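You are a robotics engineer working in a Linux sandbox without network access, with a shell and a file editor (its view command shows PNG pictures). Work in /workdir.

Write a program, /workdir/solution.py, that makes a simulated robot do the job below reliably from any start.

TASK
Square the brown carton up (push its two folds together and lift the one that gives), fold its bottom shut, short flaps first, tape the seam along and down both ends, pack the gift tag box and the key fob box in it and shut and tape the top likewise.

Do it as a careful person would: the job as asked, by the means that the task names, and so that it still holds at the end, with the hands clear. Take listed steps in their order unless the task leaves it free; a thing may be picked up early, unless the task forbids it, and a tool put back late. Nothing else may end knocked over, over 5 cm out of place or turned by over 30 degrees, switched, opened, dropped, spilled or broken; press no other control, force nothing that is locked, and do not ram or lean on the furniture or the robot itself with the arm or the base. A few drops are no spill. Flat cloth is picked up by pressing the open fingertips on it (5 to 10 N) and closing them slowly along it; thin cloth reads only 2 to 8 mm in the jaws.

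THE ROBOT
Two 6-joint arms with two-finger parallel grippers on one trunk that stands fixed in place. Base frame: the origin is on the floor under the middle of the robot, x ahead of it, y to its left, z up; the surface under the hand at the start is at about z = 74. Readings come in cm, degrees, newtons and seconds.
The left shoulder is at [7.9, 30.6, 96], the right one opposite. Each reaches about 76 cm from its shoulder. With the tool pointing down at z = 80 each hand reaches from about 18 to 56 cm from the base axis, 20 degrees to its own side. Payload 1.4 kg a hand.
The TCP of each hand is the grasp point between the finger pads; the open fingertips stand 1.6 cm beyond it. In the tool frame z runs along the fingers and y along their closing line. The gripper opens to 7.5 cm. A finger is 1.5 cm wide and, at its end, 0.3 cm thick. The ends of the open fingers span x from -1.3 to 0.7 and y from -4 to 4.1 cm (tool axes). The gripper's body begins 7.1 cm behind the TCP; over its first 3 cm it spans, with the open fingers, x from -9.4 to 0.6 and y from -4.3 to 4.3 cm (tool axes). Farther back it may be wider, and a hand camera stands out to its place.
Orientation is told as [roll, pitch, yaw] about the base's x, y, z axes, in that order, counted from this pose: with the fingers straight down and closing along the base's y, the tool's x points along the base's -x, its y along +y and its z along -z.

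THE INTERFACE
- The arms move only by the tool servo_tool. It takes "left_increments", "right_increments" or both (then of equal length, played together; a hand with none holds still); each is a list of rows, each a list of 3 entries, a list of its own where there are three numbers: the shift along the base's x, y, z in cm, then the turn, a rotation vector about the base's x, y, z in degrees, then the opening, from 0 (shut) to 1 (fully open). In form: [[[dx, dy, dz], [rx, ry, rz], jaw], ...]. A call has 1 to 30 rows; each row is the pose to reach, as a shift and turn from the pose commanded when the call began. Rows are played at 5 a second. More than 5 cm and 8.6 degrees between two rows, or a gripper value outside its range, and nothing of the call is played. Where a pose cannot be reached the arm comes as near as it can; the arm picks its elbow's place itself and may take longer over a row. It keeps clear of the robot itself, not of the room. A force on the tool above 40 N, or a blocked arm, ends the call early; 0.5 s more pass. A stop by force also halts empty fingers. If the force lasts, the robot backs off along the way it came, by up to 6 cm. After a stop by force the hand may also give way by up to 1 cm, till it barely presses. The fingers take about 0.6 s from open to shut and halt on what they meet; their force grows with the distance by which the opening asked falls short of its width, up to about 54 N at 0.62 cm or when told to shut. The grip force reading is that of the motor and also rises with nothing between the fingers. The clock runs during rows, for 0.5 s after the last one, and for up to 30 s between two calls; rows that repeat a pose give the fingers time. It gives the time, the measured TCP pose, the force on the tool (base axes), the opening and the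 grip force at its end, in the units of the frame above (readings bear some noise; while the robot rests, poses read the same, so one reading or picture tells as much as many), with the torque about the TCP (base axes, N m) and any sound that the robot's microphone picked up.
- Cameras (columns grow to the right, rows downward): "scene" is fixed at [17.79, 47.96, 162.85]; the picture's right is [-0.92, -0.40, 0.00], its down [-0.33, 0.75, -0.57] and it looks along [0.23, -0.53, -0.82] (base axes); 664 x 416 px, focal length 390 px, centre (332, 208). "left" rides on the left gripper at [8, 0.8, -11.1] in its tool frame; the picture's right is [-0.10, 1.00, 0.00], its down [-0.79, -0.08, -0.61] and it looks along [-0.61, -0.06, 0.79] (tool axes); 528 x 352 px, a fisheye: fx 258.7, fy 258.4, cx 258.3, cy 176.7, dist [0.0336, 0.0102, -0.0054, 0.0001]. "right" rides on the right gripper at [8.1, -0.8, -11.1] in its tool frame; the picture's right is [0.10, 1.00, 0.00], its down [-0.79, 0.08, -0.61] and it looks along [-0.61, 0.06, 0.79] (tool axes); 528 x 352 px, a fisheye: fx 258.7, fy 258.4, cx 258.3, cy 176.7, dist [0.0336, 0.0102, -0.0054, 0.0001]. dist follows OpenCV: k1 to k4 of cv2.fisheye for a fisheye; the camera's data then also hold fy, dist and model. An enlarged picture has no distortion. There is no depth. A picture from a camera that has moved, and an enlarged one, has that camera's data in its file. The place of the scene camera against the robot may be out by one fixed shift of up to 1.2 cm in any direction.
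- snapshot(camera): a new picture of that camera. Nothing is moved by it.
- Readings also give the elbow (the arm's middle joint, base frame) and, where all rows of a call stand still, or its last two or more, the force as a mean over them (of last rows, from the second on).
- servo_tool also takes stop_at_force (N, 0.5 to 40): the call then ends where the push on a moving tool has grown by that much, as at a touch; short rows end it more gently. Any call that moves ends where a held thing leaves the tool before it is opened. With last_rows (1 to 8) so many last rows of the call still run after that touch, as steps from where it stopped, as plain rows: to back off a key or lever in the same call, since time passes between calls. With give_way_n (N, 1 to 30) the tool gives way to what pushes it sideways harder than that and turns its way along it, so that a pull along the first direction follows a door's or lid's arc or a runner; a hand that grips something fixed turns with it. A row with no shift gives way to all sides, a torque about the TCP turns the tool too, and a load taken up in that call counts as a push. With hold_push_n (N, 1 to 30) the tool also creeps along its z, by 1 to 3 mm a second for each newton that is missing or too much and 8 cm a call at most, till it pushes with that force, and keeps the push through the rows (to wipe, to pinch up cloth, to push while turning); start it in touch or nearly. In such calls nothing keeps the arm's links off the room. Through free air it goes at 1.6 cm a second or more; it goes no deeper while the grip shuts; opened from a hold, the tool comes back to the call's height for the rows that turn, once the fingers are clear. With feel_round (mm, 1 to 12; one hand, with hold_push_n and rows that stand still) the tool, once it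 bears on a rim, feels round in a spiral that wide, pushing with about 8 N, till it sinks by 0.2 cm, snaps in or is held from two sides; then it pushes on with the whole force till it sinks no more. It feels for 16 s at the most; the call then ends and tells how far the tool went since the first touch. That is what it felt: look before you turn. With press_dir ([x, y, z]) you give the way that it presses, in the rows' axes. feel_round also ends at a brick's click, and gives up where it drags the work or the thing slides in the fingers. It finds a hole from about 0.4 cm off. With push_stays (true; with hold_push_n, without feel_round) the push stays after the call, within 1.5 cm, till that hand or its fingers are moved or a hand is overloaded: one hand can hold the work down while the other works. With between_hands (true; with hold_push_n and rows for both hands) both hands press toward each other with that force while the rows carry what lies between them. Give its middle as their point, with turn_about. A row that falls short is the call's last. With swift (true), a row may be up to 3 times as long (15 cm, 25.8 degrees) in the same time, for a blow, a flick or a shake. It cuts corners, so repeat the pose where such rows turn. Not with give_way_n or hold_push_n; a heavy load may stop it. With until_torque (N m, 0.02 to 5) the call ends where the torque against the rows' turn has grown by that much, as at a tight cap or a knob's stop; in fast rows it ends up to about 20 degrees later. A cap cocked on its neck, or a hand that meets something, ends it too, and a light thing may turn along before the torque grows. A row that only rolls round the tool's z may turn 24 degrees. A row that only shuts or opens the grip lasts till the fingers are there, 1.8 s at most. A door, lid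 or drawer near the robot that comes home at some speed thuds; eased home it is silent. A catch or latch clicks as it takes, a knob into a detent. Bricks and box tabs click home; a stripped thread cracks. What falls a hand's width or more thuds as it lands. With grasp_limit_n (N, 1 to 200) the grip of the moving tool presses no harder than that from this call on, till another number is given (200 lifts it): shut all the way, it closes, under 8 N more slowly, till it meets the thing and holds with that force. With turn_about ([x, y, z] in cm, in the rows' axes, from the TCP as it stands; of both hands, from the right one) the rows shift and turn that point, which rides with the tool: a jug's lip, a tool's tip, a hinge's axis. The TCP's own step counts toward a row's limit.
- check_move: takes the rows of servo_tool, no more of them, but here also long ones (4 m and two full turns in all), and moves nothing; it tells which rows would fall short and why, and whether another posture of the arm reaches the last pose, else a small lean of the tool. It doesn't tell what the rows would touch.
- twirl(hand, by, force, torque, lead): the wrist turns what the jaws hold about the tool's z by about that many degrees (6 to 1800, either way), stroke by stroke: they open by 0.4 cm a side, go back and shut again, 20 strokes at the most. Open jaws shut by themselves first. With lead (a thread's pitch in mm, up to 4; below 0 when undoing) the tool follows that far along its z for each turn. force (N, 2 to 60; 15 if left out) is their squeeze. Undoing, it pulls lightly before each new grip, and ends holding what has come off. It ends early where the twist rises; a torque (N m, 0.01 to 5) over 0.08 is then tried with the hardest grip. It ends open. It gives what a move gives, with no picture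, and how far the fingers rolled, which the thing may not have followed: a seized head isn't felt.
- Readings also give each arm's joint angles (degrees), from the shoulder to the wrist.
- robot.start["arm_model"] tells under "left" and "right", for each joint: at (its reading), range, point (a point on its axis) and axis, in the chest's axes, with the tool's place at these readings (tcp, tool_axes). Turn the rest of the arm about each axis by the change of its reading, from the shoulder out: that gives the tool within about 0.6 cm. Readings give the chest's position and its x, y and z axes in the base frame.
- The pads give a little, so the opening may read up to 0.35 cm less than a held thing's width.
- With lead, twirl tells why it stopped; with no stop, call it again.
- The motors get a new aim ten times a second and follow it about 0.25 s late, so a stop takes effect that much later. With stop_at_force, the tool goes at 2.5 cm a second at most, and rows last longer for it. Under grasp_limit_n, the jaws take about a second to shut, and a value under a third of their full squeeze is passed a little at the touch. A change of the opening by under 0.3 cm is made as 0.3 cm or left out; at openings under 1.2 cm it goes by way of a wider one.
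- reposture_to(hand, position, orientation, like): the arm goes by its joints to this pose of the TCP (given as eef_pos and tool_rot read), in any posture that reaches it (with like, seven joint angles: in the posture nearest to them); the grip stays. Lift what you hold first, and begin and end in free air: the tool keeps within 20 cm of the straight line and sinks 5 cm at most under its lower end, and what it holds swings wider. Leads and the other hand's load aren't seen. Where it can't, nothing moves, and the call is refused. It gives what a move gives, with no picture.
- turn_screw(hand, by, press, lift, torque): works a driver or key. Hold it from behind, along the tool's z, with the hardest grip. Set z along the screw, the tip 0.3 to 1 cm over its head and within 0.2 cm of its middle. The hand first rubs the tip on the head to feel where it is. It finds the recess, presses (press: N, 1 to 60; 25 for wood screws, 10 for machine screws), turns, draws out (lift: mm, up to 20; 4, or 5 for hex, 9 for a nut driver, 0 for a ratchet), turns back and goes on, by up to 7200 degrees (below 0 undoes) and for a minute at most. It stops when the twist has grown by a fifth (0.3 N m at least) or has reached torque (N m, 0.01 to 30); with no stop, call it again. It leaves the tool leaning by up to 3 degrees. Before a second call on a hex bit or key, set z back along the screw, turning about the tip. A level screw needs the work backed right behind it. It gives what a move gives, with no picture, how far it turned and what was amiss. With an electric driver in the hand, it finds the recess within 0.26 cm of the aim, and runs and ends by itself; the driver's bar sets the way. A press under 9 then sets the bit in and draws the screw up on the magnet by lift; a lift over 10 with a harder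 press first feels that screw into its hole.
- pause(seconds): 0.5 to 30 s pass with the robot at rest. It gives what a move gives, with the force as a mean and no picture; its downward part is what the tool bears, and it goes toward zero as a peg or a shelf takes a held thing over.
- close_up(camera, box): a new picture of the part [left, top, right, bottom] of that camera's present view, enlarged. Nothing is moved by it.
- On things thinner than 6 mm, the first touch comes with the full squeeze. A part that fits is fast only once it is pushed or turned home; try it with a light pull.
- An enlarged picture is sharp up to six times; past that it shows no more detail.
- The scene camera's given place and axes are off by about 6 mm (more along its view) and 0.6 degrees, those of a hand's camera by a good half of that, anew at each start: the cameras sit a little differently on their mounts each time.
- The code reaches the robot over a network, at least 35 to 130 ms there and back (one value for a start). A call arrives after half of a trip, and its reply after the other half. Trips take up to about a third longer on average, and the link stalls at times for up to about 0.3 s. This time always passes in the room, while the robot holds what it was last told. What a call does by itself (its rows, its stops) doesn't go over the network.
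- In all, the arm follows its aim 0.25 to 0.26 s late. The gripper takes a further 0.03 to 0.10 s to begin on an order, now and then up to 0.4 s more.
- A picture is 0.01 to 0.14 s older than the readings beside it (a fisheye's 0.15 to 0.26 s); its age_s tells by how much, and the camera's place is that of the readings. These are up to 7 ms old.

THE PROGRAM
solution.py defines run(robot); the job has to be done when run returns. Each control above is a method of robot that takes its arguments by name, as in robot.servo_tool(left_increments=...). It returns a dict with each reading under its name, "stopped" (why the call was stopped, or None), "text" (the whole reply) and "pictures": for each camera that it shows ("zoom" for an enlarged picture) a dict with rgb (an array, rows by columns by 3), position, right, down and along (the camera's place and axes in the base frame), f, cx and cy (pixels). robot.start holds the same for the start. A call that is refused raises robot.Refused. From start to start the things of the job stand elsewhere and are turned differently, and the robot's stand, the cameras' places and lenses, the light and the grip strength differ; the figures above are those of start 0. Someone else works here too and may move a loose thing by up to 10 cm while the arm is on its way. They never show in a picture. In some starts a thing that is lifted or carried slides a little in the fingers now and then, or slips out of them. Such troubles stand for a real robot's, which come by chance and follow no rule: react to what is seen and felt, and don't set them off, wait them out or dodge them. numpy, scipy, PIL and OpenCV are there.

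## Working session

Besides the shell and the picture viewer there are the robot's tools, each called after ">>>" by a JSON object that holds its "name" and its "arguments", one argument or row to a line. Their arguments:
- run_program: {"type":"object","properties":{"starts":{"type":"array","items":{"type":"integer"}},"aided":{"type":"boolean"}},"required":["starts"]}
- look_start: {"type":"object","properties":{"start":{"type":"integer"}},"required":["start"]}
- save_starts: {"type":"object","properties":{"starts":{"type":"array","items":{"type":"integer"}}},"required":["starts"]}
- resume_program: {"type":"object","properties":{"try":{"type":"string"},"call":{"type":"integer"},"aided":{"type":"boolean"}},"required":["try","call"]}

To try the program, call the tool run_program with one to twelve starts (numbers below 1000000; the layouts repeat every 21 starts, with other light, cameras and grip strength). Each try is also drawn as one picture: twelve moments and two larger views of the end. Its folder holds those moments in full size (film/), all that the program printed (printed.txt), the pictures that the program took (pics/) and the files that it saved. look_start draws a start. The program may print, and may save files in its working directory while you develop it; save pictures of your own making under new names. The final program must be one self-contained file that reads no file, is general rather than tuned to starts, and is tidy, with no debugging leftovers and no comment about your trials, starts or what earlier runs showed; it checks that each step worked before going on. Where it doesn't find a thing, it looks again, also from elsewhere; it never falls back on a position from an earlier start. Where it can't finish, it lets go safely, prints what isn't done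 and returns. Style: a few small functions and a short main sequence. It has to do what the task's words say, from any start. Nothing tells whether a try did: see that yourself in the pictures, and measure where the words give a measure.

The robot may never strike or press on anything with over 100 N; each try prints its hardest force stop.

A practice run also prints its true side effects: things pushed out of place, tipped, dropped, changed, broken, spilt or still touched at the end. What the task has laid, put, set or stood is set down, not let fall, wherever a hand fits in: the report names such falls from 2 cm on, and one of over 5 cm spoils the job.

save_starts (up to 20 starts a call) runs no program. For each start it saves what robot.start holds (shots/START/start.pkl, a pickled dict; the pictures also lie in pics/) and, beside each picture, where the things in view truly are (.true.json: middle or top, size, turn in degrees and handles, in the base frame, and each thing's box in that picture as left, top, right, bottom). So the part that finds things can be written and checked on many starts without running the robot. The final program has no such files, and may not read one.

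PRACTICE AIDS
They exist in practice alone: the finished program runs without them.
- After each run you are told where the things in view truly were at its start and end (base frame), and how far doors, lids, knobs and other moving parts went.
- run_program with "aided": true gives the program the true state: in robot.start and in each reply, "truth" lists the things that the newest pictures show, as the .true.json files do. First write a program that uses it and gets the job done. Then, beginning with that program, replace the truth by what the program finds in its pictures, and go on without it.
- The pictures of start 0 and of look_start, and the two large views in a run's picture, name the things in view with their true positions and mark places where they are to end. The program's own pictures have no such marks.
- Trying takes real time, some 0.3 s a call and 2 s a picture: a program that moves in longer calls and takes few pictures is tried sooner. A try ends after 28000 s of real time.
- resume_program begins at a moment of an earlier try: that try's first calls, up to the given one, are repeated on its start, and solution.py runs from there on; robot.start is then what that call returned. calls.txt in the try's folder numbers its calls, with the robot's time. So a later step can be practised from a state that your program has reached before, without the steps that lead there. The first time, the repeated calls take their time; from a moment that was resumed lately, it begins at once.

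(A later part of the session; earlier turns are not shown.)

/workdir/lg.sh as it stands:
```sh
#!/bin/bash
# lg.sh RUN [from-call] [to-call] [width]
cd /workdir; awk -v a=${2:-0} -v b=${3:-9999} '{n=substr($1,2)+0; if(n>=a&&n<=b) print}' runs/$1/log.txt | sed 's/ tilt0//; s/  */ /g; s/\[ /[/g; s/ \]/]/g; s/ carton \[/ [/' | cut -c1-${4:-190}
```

>>> {"name": "run_program", "arguments": {
  "starts": [145,146,147,148,149,150,151,152,153],
  "aided": true
}}

```text
start 145: the program ran to its end; ended at 1128 s after 605 calls; force stops 0; side effects: none; picture: runs/138_start145/film.png
truly, at the start (base frame, cm): brown carton middle [46.3, -16.8, 74.2], turned -88.0 degrees; gift tag box middle [57.0, 0.8, 77.7], turned -85.0 degrees; brown carton inside top [41.9, -17.0, 81.8], turned -88.0 degrees; key fob box middle [49.4, 13.2, 77.0], turned 4.0 degrees; brown carton right bottom flap middle [38.5, -35.6, 74.4], turned to -0.0 degrees (shut 90.0, open 0.0); brown carton back bottom flap middle [38.0, -32.1, 75.1], turned to 0.0 degrees (shut 90.0, open 0.0); brown carton right wall middle [47.0, -35.3, 74.4], turned to 2.0 degrees (shut 90.0, open 0.0); brown carton back wall middle [46.9, -31.8, 75.1], turned to 178.0 degrees (shut 90.0, open 0.0); brown carton right top flap middle [55.5, -35.0, 74.4], turned to -0.0 degrees (shut 90.0, open 0.0); brown carton front bottom flap middle [37.5, -17.1, 74.2], turned to 0.0 degrees (shut 90.0, open 0.0); blue tape gun middle [58.2, -60.1, 76.9], turned 19.0 degrees; brown carton back top flap middle [55.7, -31.5, 75.1], turned to 0.0 degrees (shut 90.0, open 0.0)
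truly, at the end (base frame, cm): brown carton middle [42.9, -9.6, 79.2], turned 162.0 degrees; brown carton front top flap middle [44.1, -6.0, 84.3], turned to 90.2 degrees (shut 90.0, open 0.0); brown carton right top flap middle [38.2, 0.0, 83.6], turned to 95.1 degrees (shut 90.0, open 0.0); brown carton right wall middle [34.5, 1.2, 79.2], turned to 89.2 degrees (shut 90.0, open 0.0); brown carton back top flap middle [46.3, 1.4, 84.3], turned to 90.3 degrees (shut 90.0, open 0.0); brown carton left top flap middle [52.2, -4.6, 83.9], turned to 90.0 degrees (shut 90.0, open 0.0); brown carton back wall middle [47.5, 5.0, 79.2], turned to 90.8 degrees (shut 90.0, open 0.0)
truly, parts that move: brown carton right bottom flap turns from 90 (shut) to 0 (open) degrees: -0 at the start, -0 to 167.2 on the way, 91.8 at the end; brown carton back bottom flap turns from 90 (shut) to 0 (open) degrees: 0 at the start, -2.4 to 90.5 on the way, 90 at the end; brown carton right wall turns from 90 (shut) to 0 (open) degrees: 2 at the start, 2 to 135 on the way, 89.2 at the end; brown carton back wall turns from 90 (shut) to 0 (open) degrees: 178 at the start, 45 to 178 on the way, 90.8 at the end; brown carton right top flap turns from 90 (shut) to 0 (open) degrees: -0 at the start, -0 to 166.8 on the way, 95.1 at the end; brown carton front bottom flap turns from 90 (shut) to 0 (open) degrees: 0 at the start, -0.4 to 90.4 on the way, 90 at the end; brown carton back top flap turns from 90 (shut) to 0 (open) degrees: 0 at the start, -1.2 to 90.3 on the way, 90.3 at the end; brown carton left bottom flap turns from 90 (shut) to 0 (open) degrees: 0 at the start, 0 to 167.2 on the way, 89.7 at the end
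[401] Trouble: the gift tag box isn't in the fingers
[605] Done.

start 146: the program ran to its end; ended at 1158 s after 630 calls; force stops 0; side effects: none; picture: runs/138_start146/film.png
truly, at the start (base frame, cm): brown carton middle [47.4, -5.2, 74.2], turned -65.0 degrees; gift tag box middle [63.5, 12.3, 77.7], turned -172.0 degrees; brown carton inside top [43.4, -7.1, 81.8], turned -65.0 degrees; key fob box middle [55.4, 24.8, 77.0], turned 1.0 degrees; brown carton left bottom flap middle [38.3, -5.6, 74.8], turned to 0.0 degrees (shut 90.0, open 0.0); brown carton front bottom flap middle [39.4, -8.9, 74.2], turned to 0.0 degrees (shut 90.0, open 0.0); brown carton back bottom flap middle [45.6, -22.6, 75.1], turned to 0.0 degrees (shut 90.0, open 0.0); brown carton left wall middle [46.0, -2.0, 74.8], turned to 2.0 degrees (shut 90.0, open 0.0); brown carton back wall middle [53.7, -18.9, 75.1], turned to 178.0 degrees (shut 90.0, open 0.0); brown carton left top flap middle [53.7, 1.5, 74.8], turned to 0.0 degrees (shut 90.0, open 0.0); brown carton front top flap middle [55.5, -1.6, 74.2], turned to 0.0 degrees (shut 90.0, open 0.0); brown carton back top flap middle [61.7, -15.2, 75.1], turned to 0.0 degrees (shut 90.0, open 0.0)
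truly, at the end (base frame, cm): brown carton middle [42.5, -10.0, 79.2], turned 159.0 degrees; brown carton front top flap middle [43.9, -6.5, 84.3], turned to 90.2 degrees (shut 90.0, open 0.0); brown carton right top flap middle [38.2, -0.2, 83.6], turned to 95.1 degrees (shut 90.0, open 0.0); brown carton right wall middle [34.7, 1.1, 79.2], turned to 89.2 degrees (shut 90.0, open 0.0); brown carton back top flap middle [46.4, 0.8, 84.3], turned to 90.3 degrees (shut 90.0, open 0.0); brown carton left top flap middle [52.0, -5.4, 83.9], turned to 90.0 degrees (shut 90.0, open 0.0); brown carton back wall middle [47.7, 4.4, 79.2], turned to 90.8 degrees (shut 90.0, open 0.0)
truly, parts that move: brown carton left bottom flap turns from 90 (shut) to 0 (open) degrees: 0 at the start, 0 to 167.5 on the way, 89.7 at the end; brown carton front bottom flap turns from 90 (shut) to 0 (open) degrees: 0 at the start, -1.6 to 90.4 on the way, 90 at the end; brown carton back bottom flap turns from 90 (shut) to 0 (open) degrees: 0 at the start, -1.5 to 90.5 on the way, 90 at the end; brown carton left wall turns from 90 (shut) to 0 (open) degrees: 2 at the start, 2 to 135 on the way, 89.2 at the end; brown carton back wall turns from 90 (shut) to 0 (open) degrees: 178 at the start, 45 to 178 on the way, 90.8 at the end; brown carton left top flap turns from 90 (shut) to 0 (open) degrees: 0 at the start, 0 to 97 on the way, 90 at the end; brown carton front top flap turns from 90 (shut) to 0 (open) degrees: 0 at the start, -1.1 to 90.3 on the way, 90.2 at the end; brown carton back top flap turns from 90 (shut) to 0 (open) degrees: 0 at the start, -1.1 to 90.4 on the way, 90.3 at the end
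[202] Trouble: the fold doesn't give
[630] Done.

start 147: the program ran to its end; ended at 1123 s after 581 calls; force stops 0; side effects: none; picture: runs/138_start147/film.png
truly, at the start (base frame, cm): brown carton middle [45.4, -25.7, 74.2], turned -101.0 degrees; gift tag box middle [63.6, -5.3, 77.7], turned -51.0 degrees; brown carton inside top [41.1, -24.9, 81.8], turned -101.0 degrees; key fob box middle [57.7, 8.7, 77.0], turned 59.0 degrees; brown carton front bottom flap middle [36.7, -24.0, 74.2], turned to 0.0 degrees (shut 90.0, open 0.0); brown carton left bottom flap middle [37.8, -20.6, 74.8], turned to 0.0 degrees (shut 90.0, open 0.0); brown carton back bottom flap middle [33.8, -38.7, 75.1], turned to 0.0 degrees (shut 90.0, open 0.0); brown carton left wall middle [46.1, -22.3, 74.8], turned to 2.0 degrees (shut 90.0, open 0.0); brown carton back wall middle [42.5, -40.4, 75.1], turned to 178.0 degrees (shut 90.0, open 0.0); brown carton left top flap middle [54.5, -24.0, 74.8], turned to 0.0 degrees (shut 90.0, open 0.0); brown carton front top flap middle [54.2, -27.5, 74.2], turned to 0.0 degrees (shut 90.0, open 0.0); brown carton back top flap middle [51.2, -42.2, 75.1], turned to 0.0 degrees (shut 90.0, open 0.0)
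truly, at the end (base frame, cm): brown carton middle [41.8, -10.5, 79.2], turned 158.0 degrees; brown carton front top flap middle [43.2, -7.0, 84.3], turned to 90.1 degrees (shut 90.0, open 0.0); brown carton right top flap middle [37.7, -0.6, 83.6], turned to 95.3 degrees (shut 90.0, open 0.0); brown carton right wall middle [34.2, 0.8, 79.2], turned to 89.3 degrees (shut 90.0, open 0.0); brown carton back top flap middle [45.9, 0.3, 84.3], turned to 90.3 degrees (shut 90.0, open 0.0); brown carton left top flap middle [51.4, -6.1, 83.9], turned to 90.0 degrees (shut 90.0, open 0.0); brown carton back wall middle [47.3, 3.8, 79.2], turned to 90.7 degrees (shut 90.0, open 0.0)
truly, parts that move: brown carton front bottom flap turns from 90 (shut) to 0 (open) degrees: 0 at the start, -0.1 to 90.5 on the way, 90 at the end; brown carton left bottom flap turns from 90 (shut) to 0 (open) degrees: 0 at the start, 0 to 167.6 on the way, 89.7 at the end; brown carton back bottom flap turns from 90 (shut) to 0 (open) degrees: 0 at the start, -1.7 to 90.5 on the way, 90 at the end; brown carton left wall turns from 90 (shut) to 0 (open) degrees: 2 at the start, 2 to 135 on the way, 89.3 at the end; brown carton back wall turns from 90 (shut) to 0 (open) degrees: 178 at the start, 45 to 178 on the way, 90.7 at the end; brown carton left top flap turns from 90 (shut) to 0 (open) degrees: 0 at the start, 0 to 93.2 on the way, 90 at the end; brown carton front top flap turns from 90 (shut) to 0 (open) degrees: 0 at the start, -1.4 to 90.3 on the way, 90.1 at the end; brown carton back top flap turns from 90 (shut) to 0 (open) degrees: 0 at the start, -1.2 to 90.4 on the way, 90.3 at the end
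[581] Done.

start 148: the program ran to its end; ended at 1077 s after 571 calls; force stops 0; side effects: none; picture: runs/138_start148/film.png
truly, at the start (base frame, cm): brown carton middle [44.4, -16.6, 74.2], turned -104.0 degrees; gift tag box middle [51.8, 1.7, 77.7], turned 69.0 degrees; brown carton inside top [40.1, -15.5, 81.8], turned -104.0 degrees; key fob box middle [52.6, 12.9, 77.0], turned -109.0 degrees; brown carton back bottom flap middle [32.2, -29.0, 75.1], turned to 0.0 degrees (shut 90.0, open 0.0); brown carton front bottom flap middle [35.8, -14.5, 74.2], turned to 0.0 degrees (shut 90.0, open 0.0); brown carton back wall middle [40.8, -31.1, 75.1], turned to 178.0 degrees (shut 90.0, open 0.0); brown carton left bottom flap middle [37.0, -11.1, 74.8], turned to 0.0 degrees (shut 90.0, open 0.0); brown carton left wall middle [45.2, -13.1, 74.8], turned to 2.0 degrees (shut 90.0, open 0.0); brown carton back top flap middle [49.5, -33.2, 75.1], turned to 0.0 degrees (shut 90.0, open 0.0); brown carton front top flap middle [53.0, -18.7, 74.2], turned to 0.0 degrees (shut 90.0, open 0.0); brown carton left top flap middle [53.5, -15.2, 74.8], turned to 0.0 degrees (shut 90.0, open 0.0); blue tape gun middle [47.1, -56.3, 76.9], turned 0.0 degrees
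truly, at the end (base frame, cm): brown carton middle [42.0, -9.8, 79.2], turned 160.0 degrees; brown carton front top flap middle [43.3, -6.2, 84.3], turned to 90.2 degrees (shut 90.0, open 0.0); brown carton right top flap middle [37.6, 0.0, 83.5], turned to 95.5 degrees (shut 90.0, open 0.0); brown carton right wall middle [34.0, 1.2, 79.2], turned to 89.2 degrees (shut 90.0, open 0.0); brown carton back top flap middle [45.8, 1.1, 84.3], turned to 90.3 degrees (shut 90.0, open 0.0); brown carton left top flap middle [51.5, -5.1, 83.9], turned to 90.0 degrees (shut 90.0, open 0.0); brown carton back wall middle [47.1, 4.7, 79.2], turned to 90.8 degrees (shut 90.0, open 0.0)
truly, parts that move: brown carton back bottom flap turns from 90 (shut) to 0 (open) degrees: 0 at the start, -1.9 to 90.5 on the way, 90 at the end; brown carton front bottom flap turns from 90 (shut) to 0 (open) degrees: 0 at the start, 0 to 90.5 on the way, 90 at the end; brown carton back wall turns from 90 (shut) to 0 (open) degrees: 178 at the start, 45 to 178 on the way, 90.8 at the end; brown carton left bottom flap turns from 90 (shut) to 0 (open) degrees: 0 at the start, 0 to 168.5 on the way, 89.7 at the end; brown carton left wall turns from 90 (shut) to 0 (open) degrees: 2 at the start, 2 to 135 on the way, 89.2 at the end; brown carton back top flap turns from 90 (shut) to 0 (open) degrees: 0 at the start, -1.1 to 90.3 on the way, 90.3 at the end; brown carton front top flap turns from 90 (shut) to 0 (open) degrees: 0 at the start, -1.5 to 90.3 on the way, 90.2 at the end; brown carton left top flap turns from 90 (shut) to 0 (open) degrees: 0 at the start, 0 to 92 on the way, 90 at the end
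[571] Done.

start 149: the program ran to its end; ended at 1155 s after 631 calls; force stops 0; side effects: none; picture: runs/138_start149/film.png
truly, at the start (base frame, cm): brown carton middle [52.4, -11.4, 74.2], turned -90.0 degrees; gift tag box middle [65.0, 11.3, 77.7], turned -63.0 degrees; brown carton inside top [48.0, -11.4, 81.8], turned -90.0 degrees; key fob box middle [49.6, 19.3, 77.0], turned -171.0 degrees; brown carton front bottom flap middle [43.5, -11.3, 74.2], turned to 0.0 degrees (shut 90.0, open 0.0); brown carton left bottom flap middle [43.9, -7.8, 74.8], turned to 0.0 degrees (shut 90.0, open 0.0); brown carton back bottom flap middle [43.5, -26.3, 75.1], turned to 0.0 degrees (shut 90.0, open 0.0); brown carton left wall middle [52.4, -7.9, 74.8], turned to 2.0 degrees (shut 90.0, open 0.0); brown carton back wall middle [52.4, -26.4, 75.1], turned to 178.0 degrees (shut 90.0, open 0.0); brown carton left top flap middle [60.9, -7.9, 74.8], turned to 0.0 degrees (shut 90.0, open 0.0); brown carton front top flap middle [61.3, -11.4, 74.2], turned to 0.0 degrees (shut 90.0, open 0.0); brown carton back top flap middle [61.2, -26.4, 75.1], turned to 0.0 degrees (shut 90.0, open 0.0)
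truly, at the end (base frame, cm): brown carton middle [42.5, -9.4, 79.2], turned 160.0 degrees; brown carton front top flap middle [43.8, -5.9, 84.3], turned to 90.1 degrees (shut 90.0, open 0.0); brown carton right top flap middle [38.2, 0.4, 83.6], turned to 95.2 degrees (shut 90.0, open 0.0); brown carton right wall middle [34.6, 1.7, 79.2], turned to 89.2 degrees (shut 90.0, open 0.0); brown carton back top flap middle [46.3, 1.5, 84.3], turned to 90.3 degrees (shut 90.0, open 0.0); brown carton left top flap middle [52.0, -4.8, 83.9], turned to 90.0 degrees (shut 90.0, open 0.0); brown carton back wall middle [47.6, 5.1, 79.2], turned to 90.8 degrees (shut 90.0, open 0.0)
truly, parts that move: brown carton front bottom flap turns from 90 (shut) to 0 (open) degrees: 0 at the start, -1.5 to 90.4 on the way, 90 at the end; brown carton left bottom flap turns from 90 (shut) to 0 (open) degrees: 0 at the start, 0 to 167.7 on the way, 89.7 at the end; brown carton back bottom flap turns from 90 (shut) to 0 (open) degrees: 0 at the start, 0 to 90.5 on the way, 90 at the end; brown carton left wall turns from 90 (shut) to 0 (open) degrees: 2 at the start, 2 to 135 on the way, 89.2 at the end; brown carton back wall turns from 90 (shut) to 0 (open) degrees: 178 at the start, 45 to 178 on the way, 90.8 at the end; brown carton left top flap turns from 90 (shut) to 0 (open) degrees: 0 at the start, 0 to 96.5 on the way, 90 at the end; brown carton front top flap turns from 90 (shut) to 0 (open) degrees: 0 at the start, -2.1 to 90.3 on the way, 90.1 at the end; brown carton back top flap turns from 90 (shut) to 0 (open) degrees: 0 at the start, -0.5 to 90.4 on the way, 90.3 at the end
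[390] Trouble: the gift tag box may have been moved
[631] Done.

start 150: the program ran to its end; ended at 1183 s after 623 calls; force stops 0; side effects: none; picture: runs/138_start150/film.png
truly, at the start (base frame, cm): brown carton middle [48.5, -6.5, 74.2], turned -76.0 degrees; gift tag box middle [51.5, 14.9, 77.7], turned 88.0 degrees; brown carton inside top [44.2, -7.5, 81.8], turned -76.0 degrees; key fob box middle [45.7, 25.8, 77.0], turned -95.0 degrees; brown carton front bottom flap middle [39.9, -8.6, 74.2], turned to 0.0 degrees (shut 90.0, open 0.0); brown carton left bottom flap middle [39.4, -5.1, 74.8], turned to 0.0 degrees (shut 90.0, open 0.0); brown carton back bottom flap middle [43.4, -23.2, 75.1], turned to 0.0 degrees (shut 90.0, open 0.0); brown carton left wall middle [47.7, -3.1, 74.8], turned to 2.0 degrees (shut 90.0, open 0.0); brown carton back wall middle [52.0, -21.1, 75.1], turned to 178.0 degrees (shut 90.0, open 0.0); brown carton left top flap middle [55.9, -1.1, 74.8], turned to 0.0 degrees (shut 90.0, open 0.0); brown carton front top flap middle [57.1, -4.4, 74.2], turned to 0.0 degrees (shut 90.0, open 0.0); brown carton back top flap middle [60.7, -19.0, 75.1], turned to 0.0 degrees (shut 90.0, open 0.0)
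truly, at the end (base frame, cm): brown carton middle [42.1, -9.9, 79.2], turned 158.0 degrees; brown carton front top flap middle [43.5, -6.4, 84.3], turned to 90.2 degrees (shut 90.0, open 0.0); brown carton right top flap middle [37.9, 0.0, 83.6], turned to 95.3 degrees (shut 90.0, open 0.0); brown carton right wall middle [34.4, 1.4, 79.2], turned to 89.2 degrees (shut 90.0, open 0.0); brown carton back top flap middle [46.1, 0.9, 84.3], turned to 90.3 degrees (shut 90.0, open 0.0); brown carton back wall middle [47.5, 4.4, 79.2], turned to 90.8 degrees (shut 90.0, open 0.0)
truly, parts that move: brown carton front bottom flap turns from 90 (shut) to 0 (open) degrees: 0 at the start, 0 to 90.4 on the way, 90 at the end; brown carton left bottom flap turns from 90 (shut) to 0 (open) degrees: 0 at the start, 0 to 167.5 on the way, 89.7 at the end; brown carton back bottom flap turns from 90 (shut) to 0 (open) degrees: 0 at the start, -2.2 to 90.5 on the way, 90 at the end; brown carton left wall turns from 90 (shut) to 0 (open) degrees: 2 at the start, 2 to 135 on the way, 89.2 at the end; brown carton back wall turns from 90 (shut) to 0 (open) degrees: 178 at the start, 45 to 178 on the way, 90.8 at the end; brown carton left top flap turns from 90 (shut) to 0 (open) degrees: 0 at the start, 0 to 94.9 on the way, 90 at the end; brown carton front top flap turns from 90 (shut) to 0 (open) degrees: 0 at the start, -0.6 to 90.3 on the way, 90.2 at the end; brown carton back top flap turns from 90 (shut) to 0 (open) degrees: 0 at the start, -0.9 to 90.3 on the way, 90.3 at the end
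[146] Trouble: stopped in row 12 (right hand): the held thing left the tool; the commanded pose is now the measured one
[537] Trouble: the tape gun has slid in the fingers
[623] Done.

start 151: the program ran to its end; ended at 1057 s after 564 calls; force stops 0; side effects: none; picture: runs/138_start151/film.png
truly, at the start (base frame, cm): brown carton middle [46.0, -15.9, 74.2], turned -81.0 degrees; gift tag box middle [52.9, 2.1, 77.7], turned -98.0 degrees; brown carton inside top [41.6, -16.5, 81.8], turned -81.0 degrees; key fob box middle [57.4, 15.0, 77.0], turned 171.0 degrees; brown carton left bottom flap middle [37.1, -13.7, 74.8], turned to 0.0 degrees (shut 90.0, open 0.0); brown carton front bottom flap middle [37.2, -17.2, 74.2], turned to 0.0 degrees (shut 90.0, open 0.0); brown carton back bottom flap middle [39.5, -32.0, 75.1], turned to 0.0 degrees (shut 90.0, open 0.0); brown carton left wall middle [45.5, -12.4, 74.8], turned to 2.0 degrees (shut 90.0, open 0.0); brown carton back wall middle [48.2, -30.7, 75.1], turned to 178.0 degrees (shut 90.0, open 0.0); brown carton left top flap middle [53.9, -11.1, 74.8], turned to 0.0 degrees (shut 90.0, open 0.0); brown carton front top flap middle [54.8, -14.5, 74.2], turned to 0.0 degrees (shut 90.0, open 0.0); brown carton back top flap middle [57.0, -29.3, 75.1], turned to 0.0 degrees (shut 90.0, open 0.0)
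truly, at the end (base frame, cm): brown carton middle [42.2, -10.3, 79.2], turned 162.0 degrees; brown carton front top flap middle [43.4, -6.7, 84.3], turned to 90.1 degrees (shut 90.0, open 0.0); brown carton right top flap middle [37.5, -0.6, 83.6], turned to 95.1 degrees (shut 90.0, open 0.0); brown carton right wall middle [33.9, 0.5, 79.2], turned to 89.2 degrees (shut 90.0, open 0.0); brown carton back top flap middle [45.6, 0.7, 84.3], turned to 90.3 degrees (shut 90.0, open 0.0); brown carton left top flap middle [51.5, -5.3, 83.9], turned to 90.0 degrees (shut 90.0, open 0.0); brown carton back wall middle [46.8, 4.3, 79.2], turned to 90.8 degrees (shut 90.0, open 0.0)
truly, parts that move: brown carton left bottom flap turns from 90 (shut) to 0 (open) degrees: 0 at the start, 0 to 167.6 on the way, 89.7 at the end; brown carton front bottom flap turns from 90 (shut) to 0 (open) degrees: 0 at the start, -0.8 to 90.5 on the way, 90 at the end; brown carton back bottom flap turns from 90 (shut) to 0 (open) degrees: 0 at the start, -0.3 to 90.5 on the way, 90 at the end; brown carton left wall turns from 90 (shut) to 0 (open) degrees: 2 at the start, 2 to 135 on the way, 89.2 at the end; brown carton back wall turns from 90 (shut) to 0 (open) degrees: 178 at the start, 45 to 178 on the way, 90.8 at the end; brown carton left top flap turns from 90 (shut) to 0 (open) degrees: 0 at the start, 0 to 95.6 on the way, 90 at the end; brown carton front top flap turns from 90 (shut) to 0 (open) degrees: 0 at the start, -0.5 to 90.3 on the way, 90.1 at the end; brown carton back top flap turns from 90 (shut) to 0 (open) degrees: 0 at the start, -0.6 to 90.4 on the way, 90.3 at the end
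[564] Done.

start 152: the program ran to its end; ended at 1149 s after 657 calls; force stops 0; side effects: none; picture: runs/138_start152/film.png
truly, at the start (base frame, cm): gift tag box middle [51.6, -2.6, 77.7], turned 21.0 degrees; brown carton inside top [52.7, -24.6, 81.8], turned -117.0 degrees; key fob box middle [54.5, 11.8, 77.0], turned -142.0 degrees; brown carton right bottom flap middle [40.8, -39.3, 74.4], turned to -0.0 degrees (shut 90.0, open 0.0); brown carton back bottom flap middle [42.0, -36.0, 75.1], turned to 0.0 degrees (shut 90.0, open 0.0); brown carton back wall middle [49.9, -40.0, 75.1], turned to 178.0 degrees (shut 90.0, open 0.0)
truly, at the end (base frame, cm): brown carton middle [45.1, -20.4, 79.2], turned 100.0 degrees; key fob box middle [50.8, -19.4, 79.9], turned -80.0 degrees; brown carton front top flap middle [47.2, -20.1, 87.4], turned to 37.7 degrees (shut 90.0, open 0.0); brown carton right top flap middle [51.3, -11.8, 83.7], turned to 95.3 degrees (shut 90.0, open 0.0); brown carton left top flap middle [53.8, -26.3, 84.3], turned to 86.4 degrees (shut 90.0, open 0.0); brown carton back top flap middle [57.4, -18.1, 87.2], turned to 45.3 degrees (shut 90.0, open 0.0); brown carton right wall middle [50.7, -8.0, 79.3], turned to 89.3 degrees (shut 90.0, open 0.0); brown carton left wall middle [54.6, -30.0, 79.3], turned to 89.3 degrees (shut 90.0, open 0.0)
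truly, parts that move: brown carton right bottom flap turns from 90 (shut) to 0 (open) degrees: -0 at the start, -0 to 167.6 on the way, 89.8 at the end; brown carton back bottom flap turns from 90 (shut) to 0 (open) degrees: 0 at the start, -1.3 to 90.5 on the way, 89.1 at the end; brown carton back wall turns from 90 (shut) to 0 (open) degrees: 178 at the start, 45 to 178 on the way, 90.7 at the end; brown carton front bottom flap turns from 90 (shut) to 0 (open) degrees: 0 at the start, -1 to 90.4 on the way, 89.3 at the end; brown carton left bottom flap turns from 90 (shut) to 0 (open) degrees: 0 at the start, 0 to 167.2 on the way, 89.6 at the end; brown carton left wall turns from 90 (shut) to 0 (open) degrees: 2 at the start, 2 to 135 on the way, 89.3 at the end; brown carton left top flap turns from 90 (shut) to 0 (open) degrees: 0 at the start, 0 to 91.5 on the way, 86.4 at the end; brown carton front top flap turns from 90 (shut) to 0 (open) degrees: 0 at the start, -0.7 to 68.1 on the way, 37.7 at the end
[68] Trouble: the gift tag box may have been moved
[446] Trouble: stopped in row 13 (left hand): the held thing left the tool; the commanded pose is now the measured one
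[480] Trouble: the key fob box may have been moved
[491] Trouble: the key fob box may have been moved
[636] Trouble: it didn't work to crease the near flap
[657] Not done: folding the top shut, taping the top

start 153: the program ran to its end; ended at 1051 s after 552 calls; force stops 0; side effects: none; picture: runs/138_start153/film.png
truly, at the start (base frame, cm): brown carton middle [51.2, -11.2, 74.2], turned -90.0 degrees; gift tag box middle [60.7, 9.0, 77.7], turned -160.0 degrees; brown carton inside top [46.7, -11.2, 81.8], turned -90.0 degrees; key fob box middle [51.6, 20.3, 77.0], turned -180.0 degrees; brown carton front bottom flap middle [42.3, -11.2, 74.2], turned to 0.0 degrees (shut 90.0, open 0.0); brown carton left bottom flap middle [42.7, -7.7, 74.8], turned to 0.0 degrees (shut 90.0, open 0.0); brown carton back bottom flap middle [42.3, -26.2, 75.1], turned to 0.0 degrees (shut 90.0, open 0.0); brown carton right bottom flap middle [42.7, -29.7, 74.4], turned to -0.0 degrees (shut 90.0, open 0.0); brown carton left wall middle [51.2, -7.7, 74.8], turned to 2.0 degrees (shut 90.0, open 0.0); brown carton back wall middle [51.2, -26.2, 75.1], turned to 178.0 degrees (shut 90.0, open 0.0); brown carton right wall middle [51.2, -29.7, 74.4], turned to 2.0 degrees (shut 90.0, open 0.0); brown carton left top flap middle [59.7, -7.7, 74.8], turned to 0.0 degrees (shut 90.0, open 0.0); brown carton front top flap middle [60.1, -11.2, 74.2], turned to 0.0 degrees (shut 90.0, open 0.0); brown carton back top flap middle [60.1, -26.2, 75.1], turned to 0.0 degrees (shut 90.0, open 0.0)
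truly, at the end (base frame, cm): brown carton middle [42.3, -9.4, 79.2], turned 160.0 degrees; brown carton front top flap middle [43.6, -5.9, 84.3], turned to 90.2 degrees (shut 90.0, open 0.0); brown carton right top flap middle [37.9, 0.4, 83.6], turned to 95.3 degrees (shut 90.0, open 0.0); brown carton right wall middle [34.4, 1.6, 79.2], turned to 89.2 degrees (shut 90.0, open 0.0); brown carton back top flap middle [46.1, 1.5, 84.3], turned to 90.3 degrees (shut 90.0, open 0.0); brown carton left top flap middle [51.8, -4.7, 83.9], turned to 90.0 degrees (shut 90.0, open 0.0); brown carton back wall middle [47.4, 5.1, 79.2], turned to 90.8 degrees (shut 90.0, open 0.0)
truly, parts that move: brown carton front bottom flap turns from 90 (shut) to 0 (open) degrees: 0 at the start, -0.2 to 90.4 on the way, 90 at the end; brown carton left bottom flap turns from 90 (shut) to 0 (open) degrees: 0 at the start, 0 to 166.9 on the way, 89.7 at the end; brown carton back bottom flap turns from 90 (shut) to 0 (open) degrees: 0 at the start, -1.3 to 90.5 on the way, 90 at the end; brown carton right bottom flap turns from 90 (shut) to 0 (open) degrees: -0 at the start, -0 to 166.9 on the way, 91.6 at the end; brown carton left wall turns from 90 (shut) to 0 (open) degrees: 2 at the start, 2 to 135 on the way, 89.2 at the end; brown carton back wall turns from 90 (shut) to 0 (open) degrees: 178 at the start, 45 to 178 on the way, 90.8 at the end; brown carton right wall turns from 90 (shut) to 0 (open) degrees: 2 at the start, 2 to 135 on the way, 89.2 at the end; brown carton left top flap turns from 90 (shut) to 0 (open) degrees: 0 at the start, 0 to 96.7 on the way, 90 at the end
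[552] Done.
```

```bash
cd /workdir && ./lg.sh 138_start152 418 540 170; sed -n '440,450p' runs/138_start152/calls.txt | tr '\n' ';'; cat tmp/h_drop.py
```

```text
[418 760s] lower_in l miss[0.1 -0.1 -0.3] [42.8 -1.2 90.9] z79.2 th87 FB90 BB90 LB90
[424 764s] find<pack #43 302/0.87 d0.1 st92,-0,0,-1 [42.7 -1.3 90.1] err [-0.1 -0.1 -0.9] z79.2 th87 FB90 BB90 LB90
[427 768s] find<stage #44 35/0.76 d0.2 fob [60.5 21.7 -11.4] err [0.2 0.2 0.6] z77.0
[432 777s] confirm<take #45 73/1.00 d0.1 fob [60.5 21.6 -12.1] err [0.2 0.1 -0.1] z77.0
[440 792s] relocate<stage #46 75/1.00 d0.2 fob [43.2 21.1 -0.1] err [0.1 -0. -1.1] z77.0
[443 795s] confirm<take #47 76/1.00 d0.1 fob [43. 21.1 -0.1] err [-0.1 0. -1.1] z77.0
[446 804s] STOP lower_in<pack stopped in row 13 (left hand): the held thing left the tool; the commanded pose is now the measured one
[446 804s] lower_in<pack heard: thud
[446 804s] Trouble: stopped in row 13 (left hand): the held thing left the tool; the commanded pose is now the measured one
[456 814s] find<pack #48 307/0.93 d0.1 st93,-2,2,0 [42.6 -1.2 90.3] err [-0.2 0. -0.7] z79.2 th87 FB90 RB92 BB90 LB90
[462 821s] find<stage #49 31/0.54 d1.5 fob [43.3 17.9 -24.8] err [2.2 -1. -4.8] z79.5
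[467 828s] confirm<take #50 35/0.50 d0.7 fob [43.6 18.5 -14.5] err [2.5 -0.4 5.5] z79.5
[475 842s] relocate<stage #51 44/0.60 d1.9 fob [44.2 19.5 -19.6] err [2.7 -1.4 -18.6] z79.5
[480 850s] NOT FOUND confirm<take #52 37/0.41 d0.0 fob [44.2 19.5 -19.6] err [2.7 -1.4 -18.6] z79.5
[480 850s] Trouble: the key fob box may have been moved
[485 855s] NOT FOUND find<relocate #53 31/0.40 d0.0 fob [44.2 19.5 -19.6] err [2.7 -1.4 -18.6] z79.5
[488 859s] find<relocate #54 69/0.56 d1.1 fob [44. 20.6 -3.7] err [2.5 -0.3 -2.7] z79.5
[491 864s] NOT FOUND confirm<take #55 32/0.42 d0.0 fob [44. 20.6 -3.7] err [2.5 -0.3 -2.7] z79.5
[491 864s] Trouble: the key fob box may have been moved
[499 873s] find<pack #56 291/0.92 d0.1 st93,-2,1,1 [42.7 -1.3 90.3] err [-0.1 -0.1 -0.7] z79.2 th87 FB90 RB92 BB90 LB90
[505 879s] find<stage #57 36/0.47 d0.7 fob [44. 21.4 -0.2] err [2.5 0.5 0.8] z79.5
[508 882s] confirm<take #58 41/0.54 d0.1 fob [43.9 21.4 1.3] err [2.4 0.5 2.3] z79.5
[511 892s] lower_in l miss[0.2 -0. 0.3] [42.8 -1.2 91.] z79.2 th87 FB90 RB92 BB90 LB90
[513 900s] lower_in l miss[0.2 0. 0.4] [42.8 -1.2 91.] z79.2 th87 FB90 RB90 BB90 LB90
[515 906s] lower_in l miss[-0.1 -0.1 -0.2] [42.8 -1.2 91.] z79.2 th87 FB90 RB90 BB90 LB90
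[521 910s] find<pack #59 317/0.95 d0.1 st93,-2,1,-0 [42.7 -1.2 90.] err [-0.1 -0. -1.] z79.2 th87 FB90 RB90 BB90 LB90
[521 910s] ===== folding the top shut
[527 918s] confirm<fold_short_flaps #60 249/0.76 d0.2 st92,-3,2,-3 [42.8 -1. 90.8] err [-0. 0.2 -0.2] z79.2 th87 FB90 RB90 BB90 LB90
[528 925s] fold_short_flaps l miss[-0.4 -0.1 0.5] r miss[0.4 0.3 0.3] [42.8 -1.1 90.5] z79.2 th87 FB90 RB90 RT167 BB90 LB90 LT91
[530 929s] fold_short_flaps l miss[-0.3 0.2 -0.5] r miss[0.4 0.3 0.3] [42.8 -1.1 90.5] z79.2 th87 FB90 RB90 RT106 BB90 LB90 LT91
[531 932s] fold_short_flaps l miss[0.1 -0.1 -0.2] [42.8 -1.1 90.5] z79.2 th87 FB90 RB90 RT96 BB90 LB90 LT91
[538 942s] crease l miss[0.1 -0.1 0.1] [42.8 -1.1 90.5] z79.2 th87 FB90 RT95 BB90 BT30 LB90 LT92
440 792.1 s snapshot;441 793.8 s servo_tool;442 794.9 s pause;443 794.9 s snapshot;444 797.4 s servo_tool;445 800.2 s servo_tool;446 803.8 s servo_tool;447 804.6 s reposture_to;448 806.2 s servo_tool;449 806.9 s reposture_to;450 808.5 s servo_tool;

# test: let a box go on its way into the carton
_m2, _run2, _inside = Rig.move, run, lies_inside
CASES = [("gift", 0, 1.0), ("gift", 1, .3), ("gift", 1, .6), ("key", 0, 1.0), ("key", 1, .4), ("gift", 0, .82)]
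def move2(rig, ways, *a, **k):
    if sys._getframe(2).f_code.co_name == "lower_in" and rig.left.held and D.get("case"):
        name, part, share = D["case"]
        if rig.left.held.name.startswith(name) and (k["step"] < 1) == part:
            D["case"] = None; G = ways[rig.left]
            if part: G = G[:1] if share < .5 else G[:2]
            elif share < 1: G = [*G[:-1], G[-1]._replace(p=G[-2].p + (G[-1].p - G[-2].p) * .7)]
            _m2(rig, {rig.left: G}, *a, **k); rig.left.grip(1); rig.call("pause", seconds=1)
            log("DROPPED", name, part, share)
            rig.left.held.width += 10; h = rig.left.held
            D["fix"] = h
            raise Failed("test drop")
    return _m2(rig, ways, *a, **k)
Rig.move = move2
_let_go = let_go
def let_go(rig):
    _let_go(rig); h = D.pop("fix", None)
    if h: h.width -= 10
def lies_inside(rig, box):
    s = _inside(rig, box); log("inside", s, {k: (t["centre"], t["yaw"], t.get("tilt")) for k, t in D["seen"].items() if k.endswith("box")}); return s
def run(robot):
    import os
    D["case"] = CASES[int(abs(robot.start["left_eef_pos"][0]) * 100 + abs(robot.start["right_eef_pos"][1]) * 100 + .5) % 6]
    log(D["case"], os.getcwd()); _run2(robot)
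```

View /workdir/runs/138_start152/film.png

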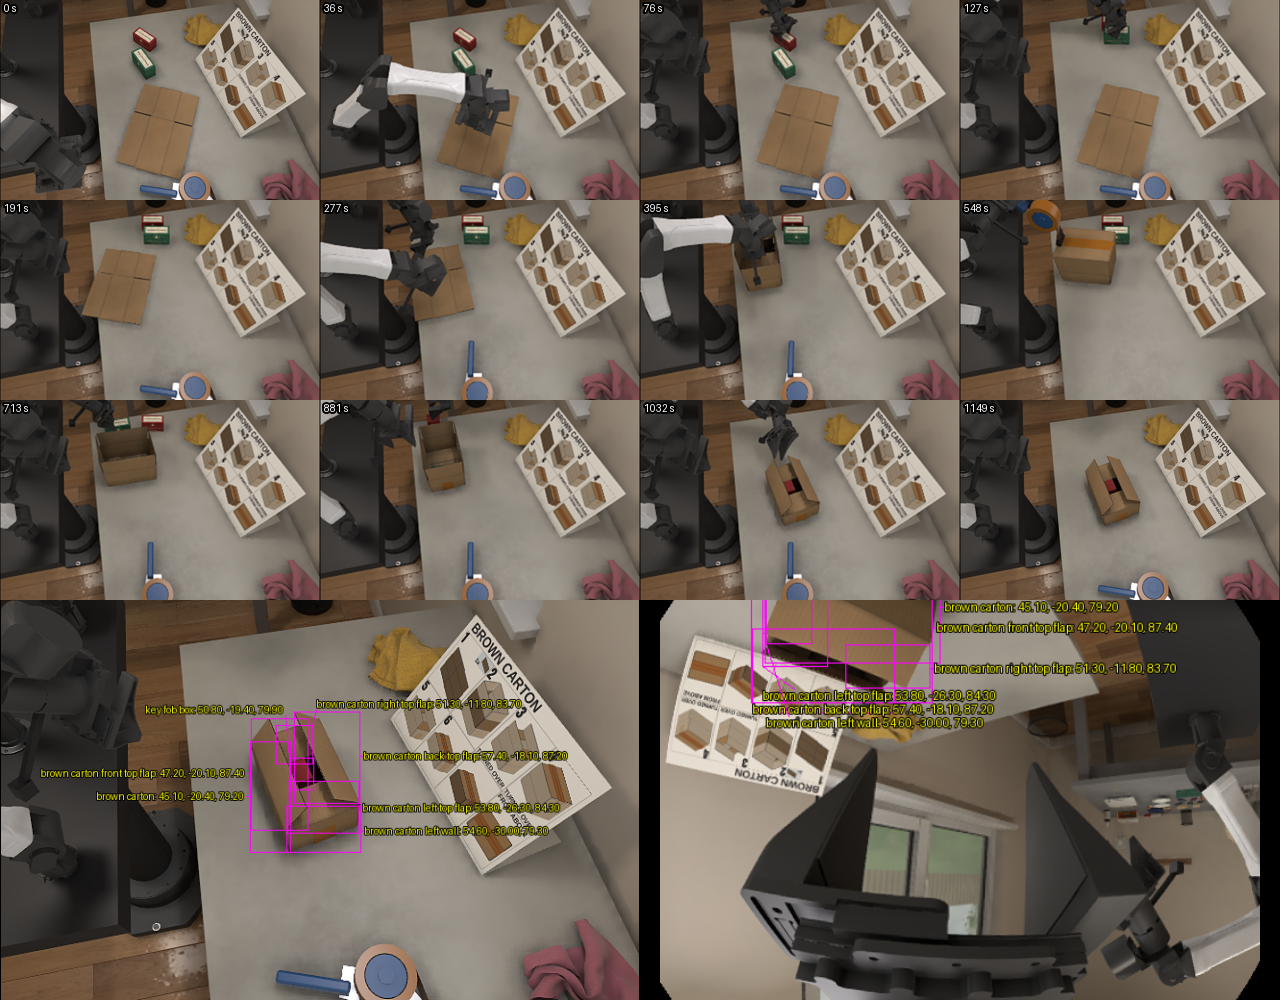

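```bash
cd /workdir && grep -H "STOP.*left the tool" runs/1[1-3][0-9]_start*/log.txt | sed 's/runs.//; s/.log.txt//; s/; the commanded.*//; s/: the held thing left the tool//' | cut -c1-110; for r in runs/131_start*; do echo "$r $(grep -h "DROPPED" $r/log.txt | cut -c1-50) | $(grep -A6 DROPPED $r/log.txt | grep 'inside' | cut -c1-170) | $(grep -A9 DROPPED $r/log.txt | grep 'find<stage' | head -1 | sed 's/  */ /g' | cut -c1-130)"; done; grep -n "class Thing" -B22 -A22 prog/a_model.py; grep -n "class Frame" -A20 prog/a_model.py; grep -n "^def aim" -A4 prog/a_model.py
```

```text
111_start21:[533 1042s] STOP run_tape<tape_shut stopped in row 13 (left hand)
111_start21:[535 1048s] STOP travel<let_go stopped in row 17 (right hand)
111_start22:[381 761s] STOP put_down<tape_shut stopped in row 1 (right hand)
111_start25:[259 466s] STOP shut_flaps<tape_shut stopped in row 22 (left hand)
125_start33:[145 241s] STOP carry<relocate stopped in row 13 (right hand)
127_start33:[287 522s] STOP travel<fetch_gun stopped in row 28 (right hand)
127_start42:[483 875s] STOP lower_in<pack stopped in row 7 (left hand)
130_start33:[438 840s] STOP lower_in<pack stopped in row 10 (left hand)
130_start63:[339 630s] STOP put_down<lay_back stopped in row 14 (right hand)
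133_start113:[474 855s] STOP lower_in<pack stopped in row 5 (left hand)
133_start118:[284 481s] STOP travel<fetch_gun stopped in row 6 (right hand)
133_start118:[302 521s] STOP carry<relocate stopped in row 18 (right hand)
134_start123:[423 756s] STOP lower_in<pack stopped in row 5 (left hand)
136_start127:[601 1126s] STOP carry<relocate stopped in row 7 (right hand)
136_start129:[310 568s] STOP travel<lay_back stopped in row 24 (right hand)
138_start150:[146 233s] STOP carry<relocate stopped in row 12 (right hand)
138_start152:[446 804s] STOP lower_in<pack stopped in row 13 (left hand)
runs/131_start1 [441 785s] DROPPED gift 1 0.6 | [452 797s] inside True {'gift tag box': ([42.2, -6.4, 78.5], 93.0, 0), 'key fob box': ([60.1, 21.6, 77.0], -99.0, 0)} | [455 801s] find<stage #47 55/1.00 d0.7 fob [60. 21.7 -9.8] err [-0.1 0.1 -0.8] z77.0
runs/131_start11 [441 818s] DROPPED key 0 1.0 | [452 829s] inside True {'gift tag box': ([42.7, -8.6, 78.5], -88.0, 0), 'key fob box': ([42.1, -2.1, 77.0], 94.0, 87)} | 
runs/131_start16 [395 753s] DROPPED gift 0 0.82 | [406 765s] inside True {'gift tag box': ([42.9, -2.0, 77.2], -87.0, 87), 'key fob box': ([60.4, 21.2, 77.0], -102.0, 0)} | [409 769s] find<stage #40 57/1.00 d0.2 fob [ 60.2 21.6 -11.8] err [-0.2 0.4 0.2] z77.0
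runs/131_start4 [431 812s] DROPPED gift 0 1.0 | [442 824s] inside True {'gift tag box': ([43.9, -3.8, 78.4], -92.0, 5), 'key fob box': ([60.2, 21.5, 77.0], 79.0, 0)} | [445 827s] find<stage #45 58/1.00 d0.1 fob [ 60.1 21.9 -10.4] err [-0.1 0.4 0.6] z77.0
runs/131_start5 [410 761s] DROPPED gift 1 0.3 | [421 772s] inside True {'gift tag box': ([43.1, -4.3, 78.4], 92.0, 7), 'key fob box': ([60.0, 21.5, 77.0], -102.0, 0)} | [424 776s] find<stage #42 62/1.00 d0.2 fob [ 60.2 21.4 -12.3] err [ 0.2 -0.1 -0.3] z77.0
runs/131_start9 [433 798s] DROPPED key 1 0.4 | [444 811s] inside True {'gift tag box': ([42.8, -8.2, 78.5], 89.0, 0), 'key fob box': ([41.7, -2.4, 77.1], 93.0, 86)} | 
226-                 (X * HALF_LENGTH, slant, HALF_WIDTH, HALF_HEIGHT - CARD, self.short),
227-                 (-X * HALF_LENGTH, -slant, HALF_WIDTH, HALF_HEIGHT - CARD, self.short)]
228-        cards = []
229-        for middle, along, width, height, above in walls:
230-            inward = vec(-along[1], along[0], 0)
231-            middle = middle - inward * CARD / 2
232-            cards.append(Solid(middle, np.column_stack([along, Z, inward]), vec(width, height, CARD / 2)))
233-            for up, fold in ((Z, above), (-Z, self.below)):
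234-                out, face = up * cos(fold) + inward * sin(fold), inward * cos(fold) - up * sin(fold)
235-                cards.append(Solid(middle + up * height + out * FLAP / 2, np.column_stack([along, out, face]),
236-                                   vec(width - .3, FLAP / 2, CARD / 2)))
237-        cards = [card.moved(STANCES[self.stance], 0) for card in cards]
238-        lowest = min(card.centre[2] - np.abs(card.axes[2]) @ card.half for card in cards)
239-        cards = [card.moved(np.eye(3), -Z * lowest) for card in cards]
240-        if self == FLAT:  # only its upper layer shows, and the tips of the long flaps under it
241-            return cards[3:6] + cards[9:] + [card._replace(half=card.half - 2 * X) for card in cards[1:3]]
242-        return cards
243-
244-
245-FLAT = Form("lying", 2)
246-
247-
248:class Thing:
249-    """Something on the table: its colour, its shape and where it is believed to be."""
250-    coloured, doubted, period = slice(None), NONE, 180
251-
252-    def __init__(self, name, colour, form, pose):
253-        self.name, self.colour, self.form, self.pose = name, colour, form, vec(*pose)
254-
255-    def solids(self, pose=None, form=None):
256-        frame = Frame(self.pose if pose is None else pose)
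257-        return [solid.moved(frame.axes, frame.origin) for solid in (form or self.form).solids]
258-
259-    def middle(self):
260-        return np.mean([solid.centre for solid in self.solids()[self.coloured]], axis=0)
261-
262-
263-class Box(Thing):
264-    """A small box, with its length at its azimuth. Grasps are tool poses in its own frame."""
265-    weight, squeeze, jaw, skews = 2.4, 28, 1.0, (0, -14, 14)
266-
267-    def __init__(self, name, colour, size, pose):
268-        self.width, self.height, self.balance = size[1], size[2], Z * size[2] / 2
269-        choices = product((1.5, size[2] / 2), (30, 15, 45, 0, 60, -15, -30, -45), (0, 180))
270-        self.grasps = [(self.balance + Z * high - rot(Z, way) @ X * sin(tilt) * 2, aim(way, tilt))
84:class Frame:
85-    """A level frame at a pose (x, y, azimuth) and a height over the table; U is at the azimuth, V left of it."""
86-
87-    def __init__(self, pose, height=0.0):
88-        self.origin, self.azimuth, self.axes = vec(*pose[:2], TABLE + height), pose[2], rot(Z, pose[2])
89-        self.U, self.V = self.axes.T[:2]
90-
91-    def __call__(self, u, v, z):
92-        return self.origin + self.axes @ vec(u, v, z)
93-
94-    def of(self, point):
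95-        return (point - self.origin) @ self.axes
96-
97-
98-def between(start, end):
99-    """Poses along the straight way from one to the other."""
100-    return np.linspace(start, end, int(length((vec(*end) - start) / vec(3, 3, 10))) + 2)
101-
102-
103-def near(pose, goal, distance, angle, period=180):
104-    return length(pose[:2] - goal[:2]) < distance and abs(wrap(pose[2] - goal[2], period=period)) < angle
79:def aim(azimuth, tilt, roll=0.0):
80-    """Tool axes: tilted from straight down toward an azimuth, then rolled about the fingers."""
81-    return rot(Z, azimuth) @ rot(Y, -tilt) @ DOWN @ rot(Z, roll)
82-
83-
```

```bash
cd /workdir && for r in 127_start42 130_start33 133_start113 134_start123; do grep -A5 "STOP lower_in" runs/$r/log.txt | grep "find<stage" | head -1 | sed 's/  */ /g' | cut -c1-130; done; grep -n "class Shape\|^Shape\|def block" -A7 prog/a_model.py | head -40; grep -n "\.balance\|\.height\|\.grasps\|\.width" prog/*.py | cut -c1-150; grep -n "def true_pose" -A22 dev/hook.py; grep -n "form" dev/hook.py | cut -c1-220
```

```text
[496 888s] find<stage #53 47/0.72 d3.9 fob [38.8 19.4 11.5] err [ 0.1 0.2 -0.5] z77.0
[451 853s] find<stage #47 48/1.00 d7.3 fob [34.9 16. 3. ] err [ 0.1 -0. -1. ] z77.0
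[490 871s] find<stage #54 73/0.96 d2.3 tag [41.8 20.9 -6.1] err [ 0. 0.1 -1.1] z77.7
[439 772s] find<stage #44 59/1.00 d1.4 fob [42.2 20.7 0.1] err [-0.1 0. 0.1] z77.0
130:def block(low, high):
131-    return Solid((vec(*low) + high) / 2, np.eye(3), (vec(*high) - low) / 2)
132-
133-
134-# ---------------------------------------------------------------- the arms' build
135-
136-LIMITS = np.array([[-148, 148], [-88, 118], [34, 175], [-88, 88], [-88, 88], [-118, 118]])
137-STIFFNESS = np.radians(vec(80, 80, 80, 10, 10, 10)) * 100  # N cm per degree
--
205:class Shape(namedtuple("Shape", "solids")):
206-    """A form that doesn't bend."""
207-
208-    def bent(self, amounts):
209-        return self
210-
211-
212-class Form(namedtuple("Form", "stance shear far near short below", defaults=[0, 0, 0, 0])):
prog/a_model.py:268:        self.width, self.height, self.balance = size[1], size[2], Z * size[2] / 2
prog/a_model.py:270:        self.grasps = [(self.balance + Z * high - rot(Z, way) @ X * sin(tilt) * 2, aim(way, tilt))
prog/a_model.py:272:        super().__init__(name, colour, Shape([Solid(self.balance, np.eye(3), vec(*size) / 2 - .1)]), pose)
prog/d_handle.py:28:            if arm.held and abs(arm.gap() - arm.held.width) > .8:
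prog/d_handle.py:48:    return grasping(grasp, frame)._replace(loads=[(frame(*thing.balance), -Z * thing.weight), *loads])
prog/d_handle.py:64:    check(abs(arm.gap() - thing.width) < .6, f"the {thing.name} isn't in the fingers")
prog/d_handle.py:72:    arm.grip((thing.width + 1.5) / OPENING)
prog/d_handle.py:89:        room = arm.room(goals, arm.held.width / OPENING)
prog/d_handle.py:129:            best = max(product(arms, thing.grasps, thing.skews, ends), key=ease)
prog/e_carton.py:478:    check(abs(left.gap() - box.width) < .6, f"the {box.name} has slipped")
prog/e_carton.py:482:    left.grip((box.width + .8) / OPENING)
prog/e_carton.py:509:    grasp = Z * (box.height + .1) - X * off_centre, aim(0, tilt)
27:def true_pose(thing):
28-    S = D["seen"]
29-    if thing.colour == "brown":
30-        t = true_carton()
31-        if t is None: return None, ""
32-        c, A, th, fl = t; up = np.abs(A[2]).argmax()
33-        return vec(*c[:2], bearing(A[:, 1 if up == 0 else 0])), f"z{c[2]:.1f} tilt{np.degrees(np.arccos(min(1,abs(A[2, up])))):.0f} th{th:.0f} " + " ".join(f"{k[:2]}{v:.0f}" for k, v in fl.items() if abs(v) > 3)
34-    t = S.get({"tape gun": "blue tape gun"}.get(thing.name, thing.name))
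35-    if t is None: return None, ""
36-    return (vec(*t["handles"][0][:2], t["yaw"]), f"tilt{t.get('tilt', 0)} z{t['handles'][0][2]} " + "OU"[thing.form is UPRIGHT]) if thing.colour == "blue" else (vec(*t["centre"][:2], t["yaw"] + 90), f"z{t['centre'][2]:.1f}")
37-def where(k=2):
38-    f, N = sys._getframe(1), []
39-    while f:
40-        if f.f_code.co_name[0] not in "<_" and f.f_code.co_name != "print" and f.f_code.co_name not in ("call", "play", "move", "both", "roll", "run", "go", "where", "log", "recognise", "tell", "seat"): N.append(f.f_code.co_name)
41-        if f.f_code.co_name == "run": break
42-        f = f.f_back
43-    return "<".join(N[:k])
44-LOG, _print, MAX_TROUBLE = open("log.txt", "w"), print, 9
45-def log(*a): _print(f"[{D['n']} {D['t']:.0f}s]", *a, file=LOG, flush=True)
46-def print(*a):
47-    log(*a); _print(f"[{D['n']}]", *a); D["troubles"] = D.get("troubles", 0) + (a[0] == "Trouble:")
48-    if D["troubles"] > MAX_TROUBLE: raise Abort
49-class Abort(BaseException): pass
36:    return (vec(*t["handles"][0][:2], t["yaw"]), f"tilt{t.get('tilt', 0)} z{t['handles'][0][2]} " + "OU"[thing.form is UPRIGHT]) if thing.colour == "blue" else (vec(*t["centre"][:2], t["yaw"] + 90), f"z{t['centre'][2]
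57:                things={t.name: (t.pose.copy(), tuple(t.form) if isinstance(t.form, Form) else "O" if t.form is OVERTURNED else None, t in rig.things, None) for t in (rig.carton, rig.tags, rig.fobs, rig.gun)})
62:    for name, (pose, form, there, home) in S["things"].items():
65:        if form: t.form = OVERTURNED if form == "O" else Form(*form)
97:def recognise(thing, views, forms=(), *a, **k):
98:    D["fit"] = []; before = thing.pose.copy(); D["recs"].append((D["n"], thing.name, before, [tuple(f) for f in forms or [thing.form] if isinstance(f, Form)], [v.index for v in views], a, k, where()))
99:    ok = _recognise(thing, views, forms, *a, **k); f = max(D["fit"], key=worth)
100:    tell(thing, f"{'' if ok else 'NOT FOUND '}{where()} #{len(D['recs']) - 1} {f.count}/{f.share:.2f} d{length((thing.pose - before)[:2]):.1f} " + (f.form[0][:2] + ",".join(f"{x:.0f}" for x in f.form[1:5]) if isinsta
```

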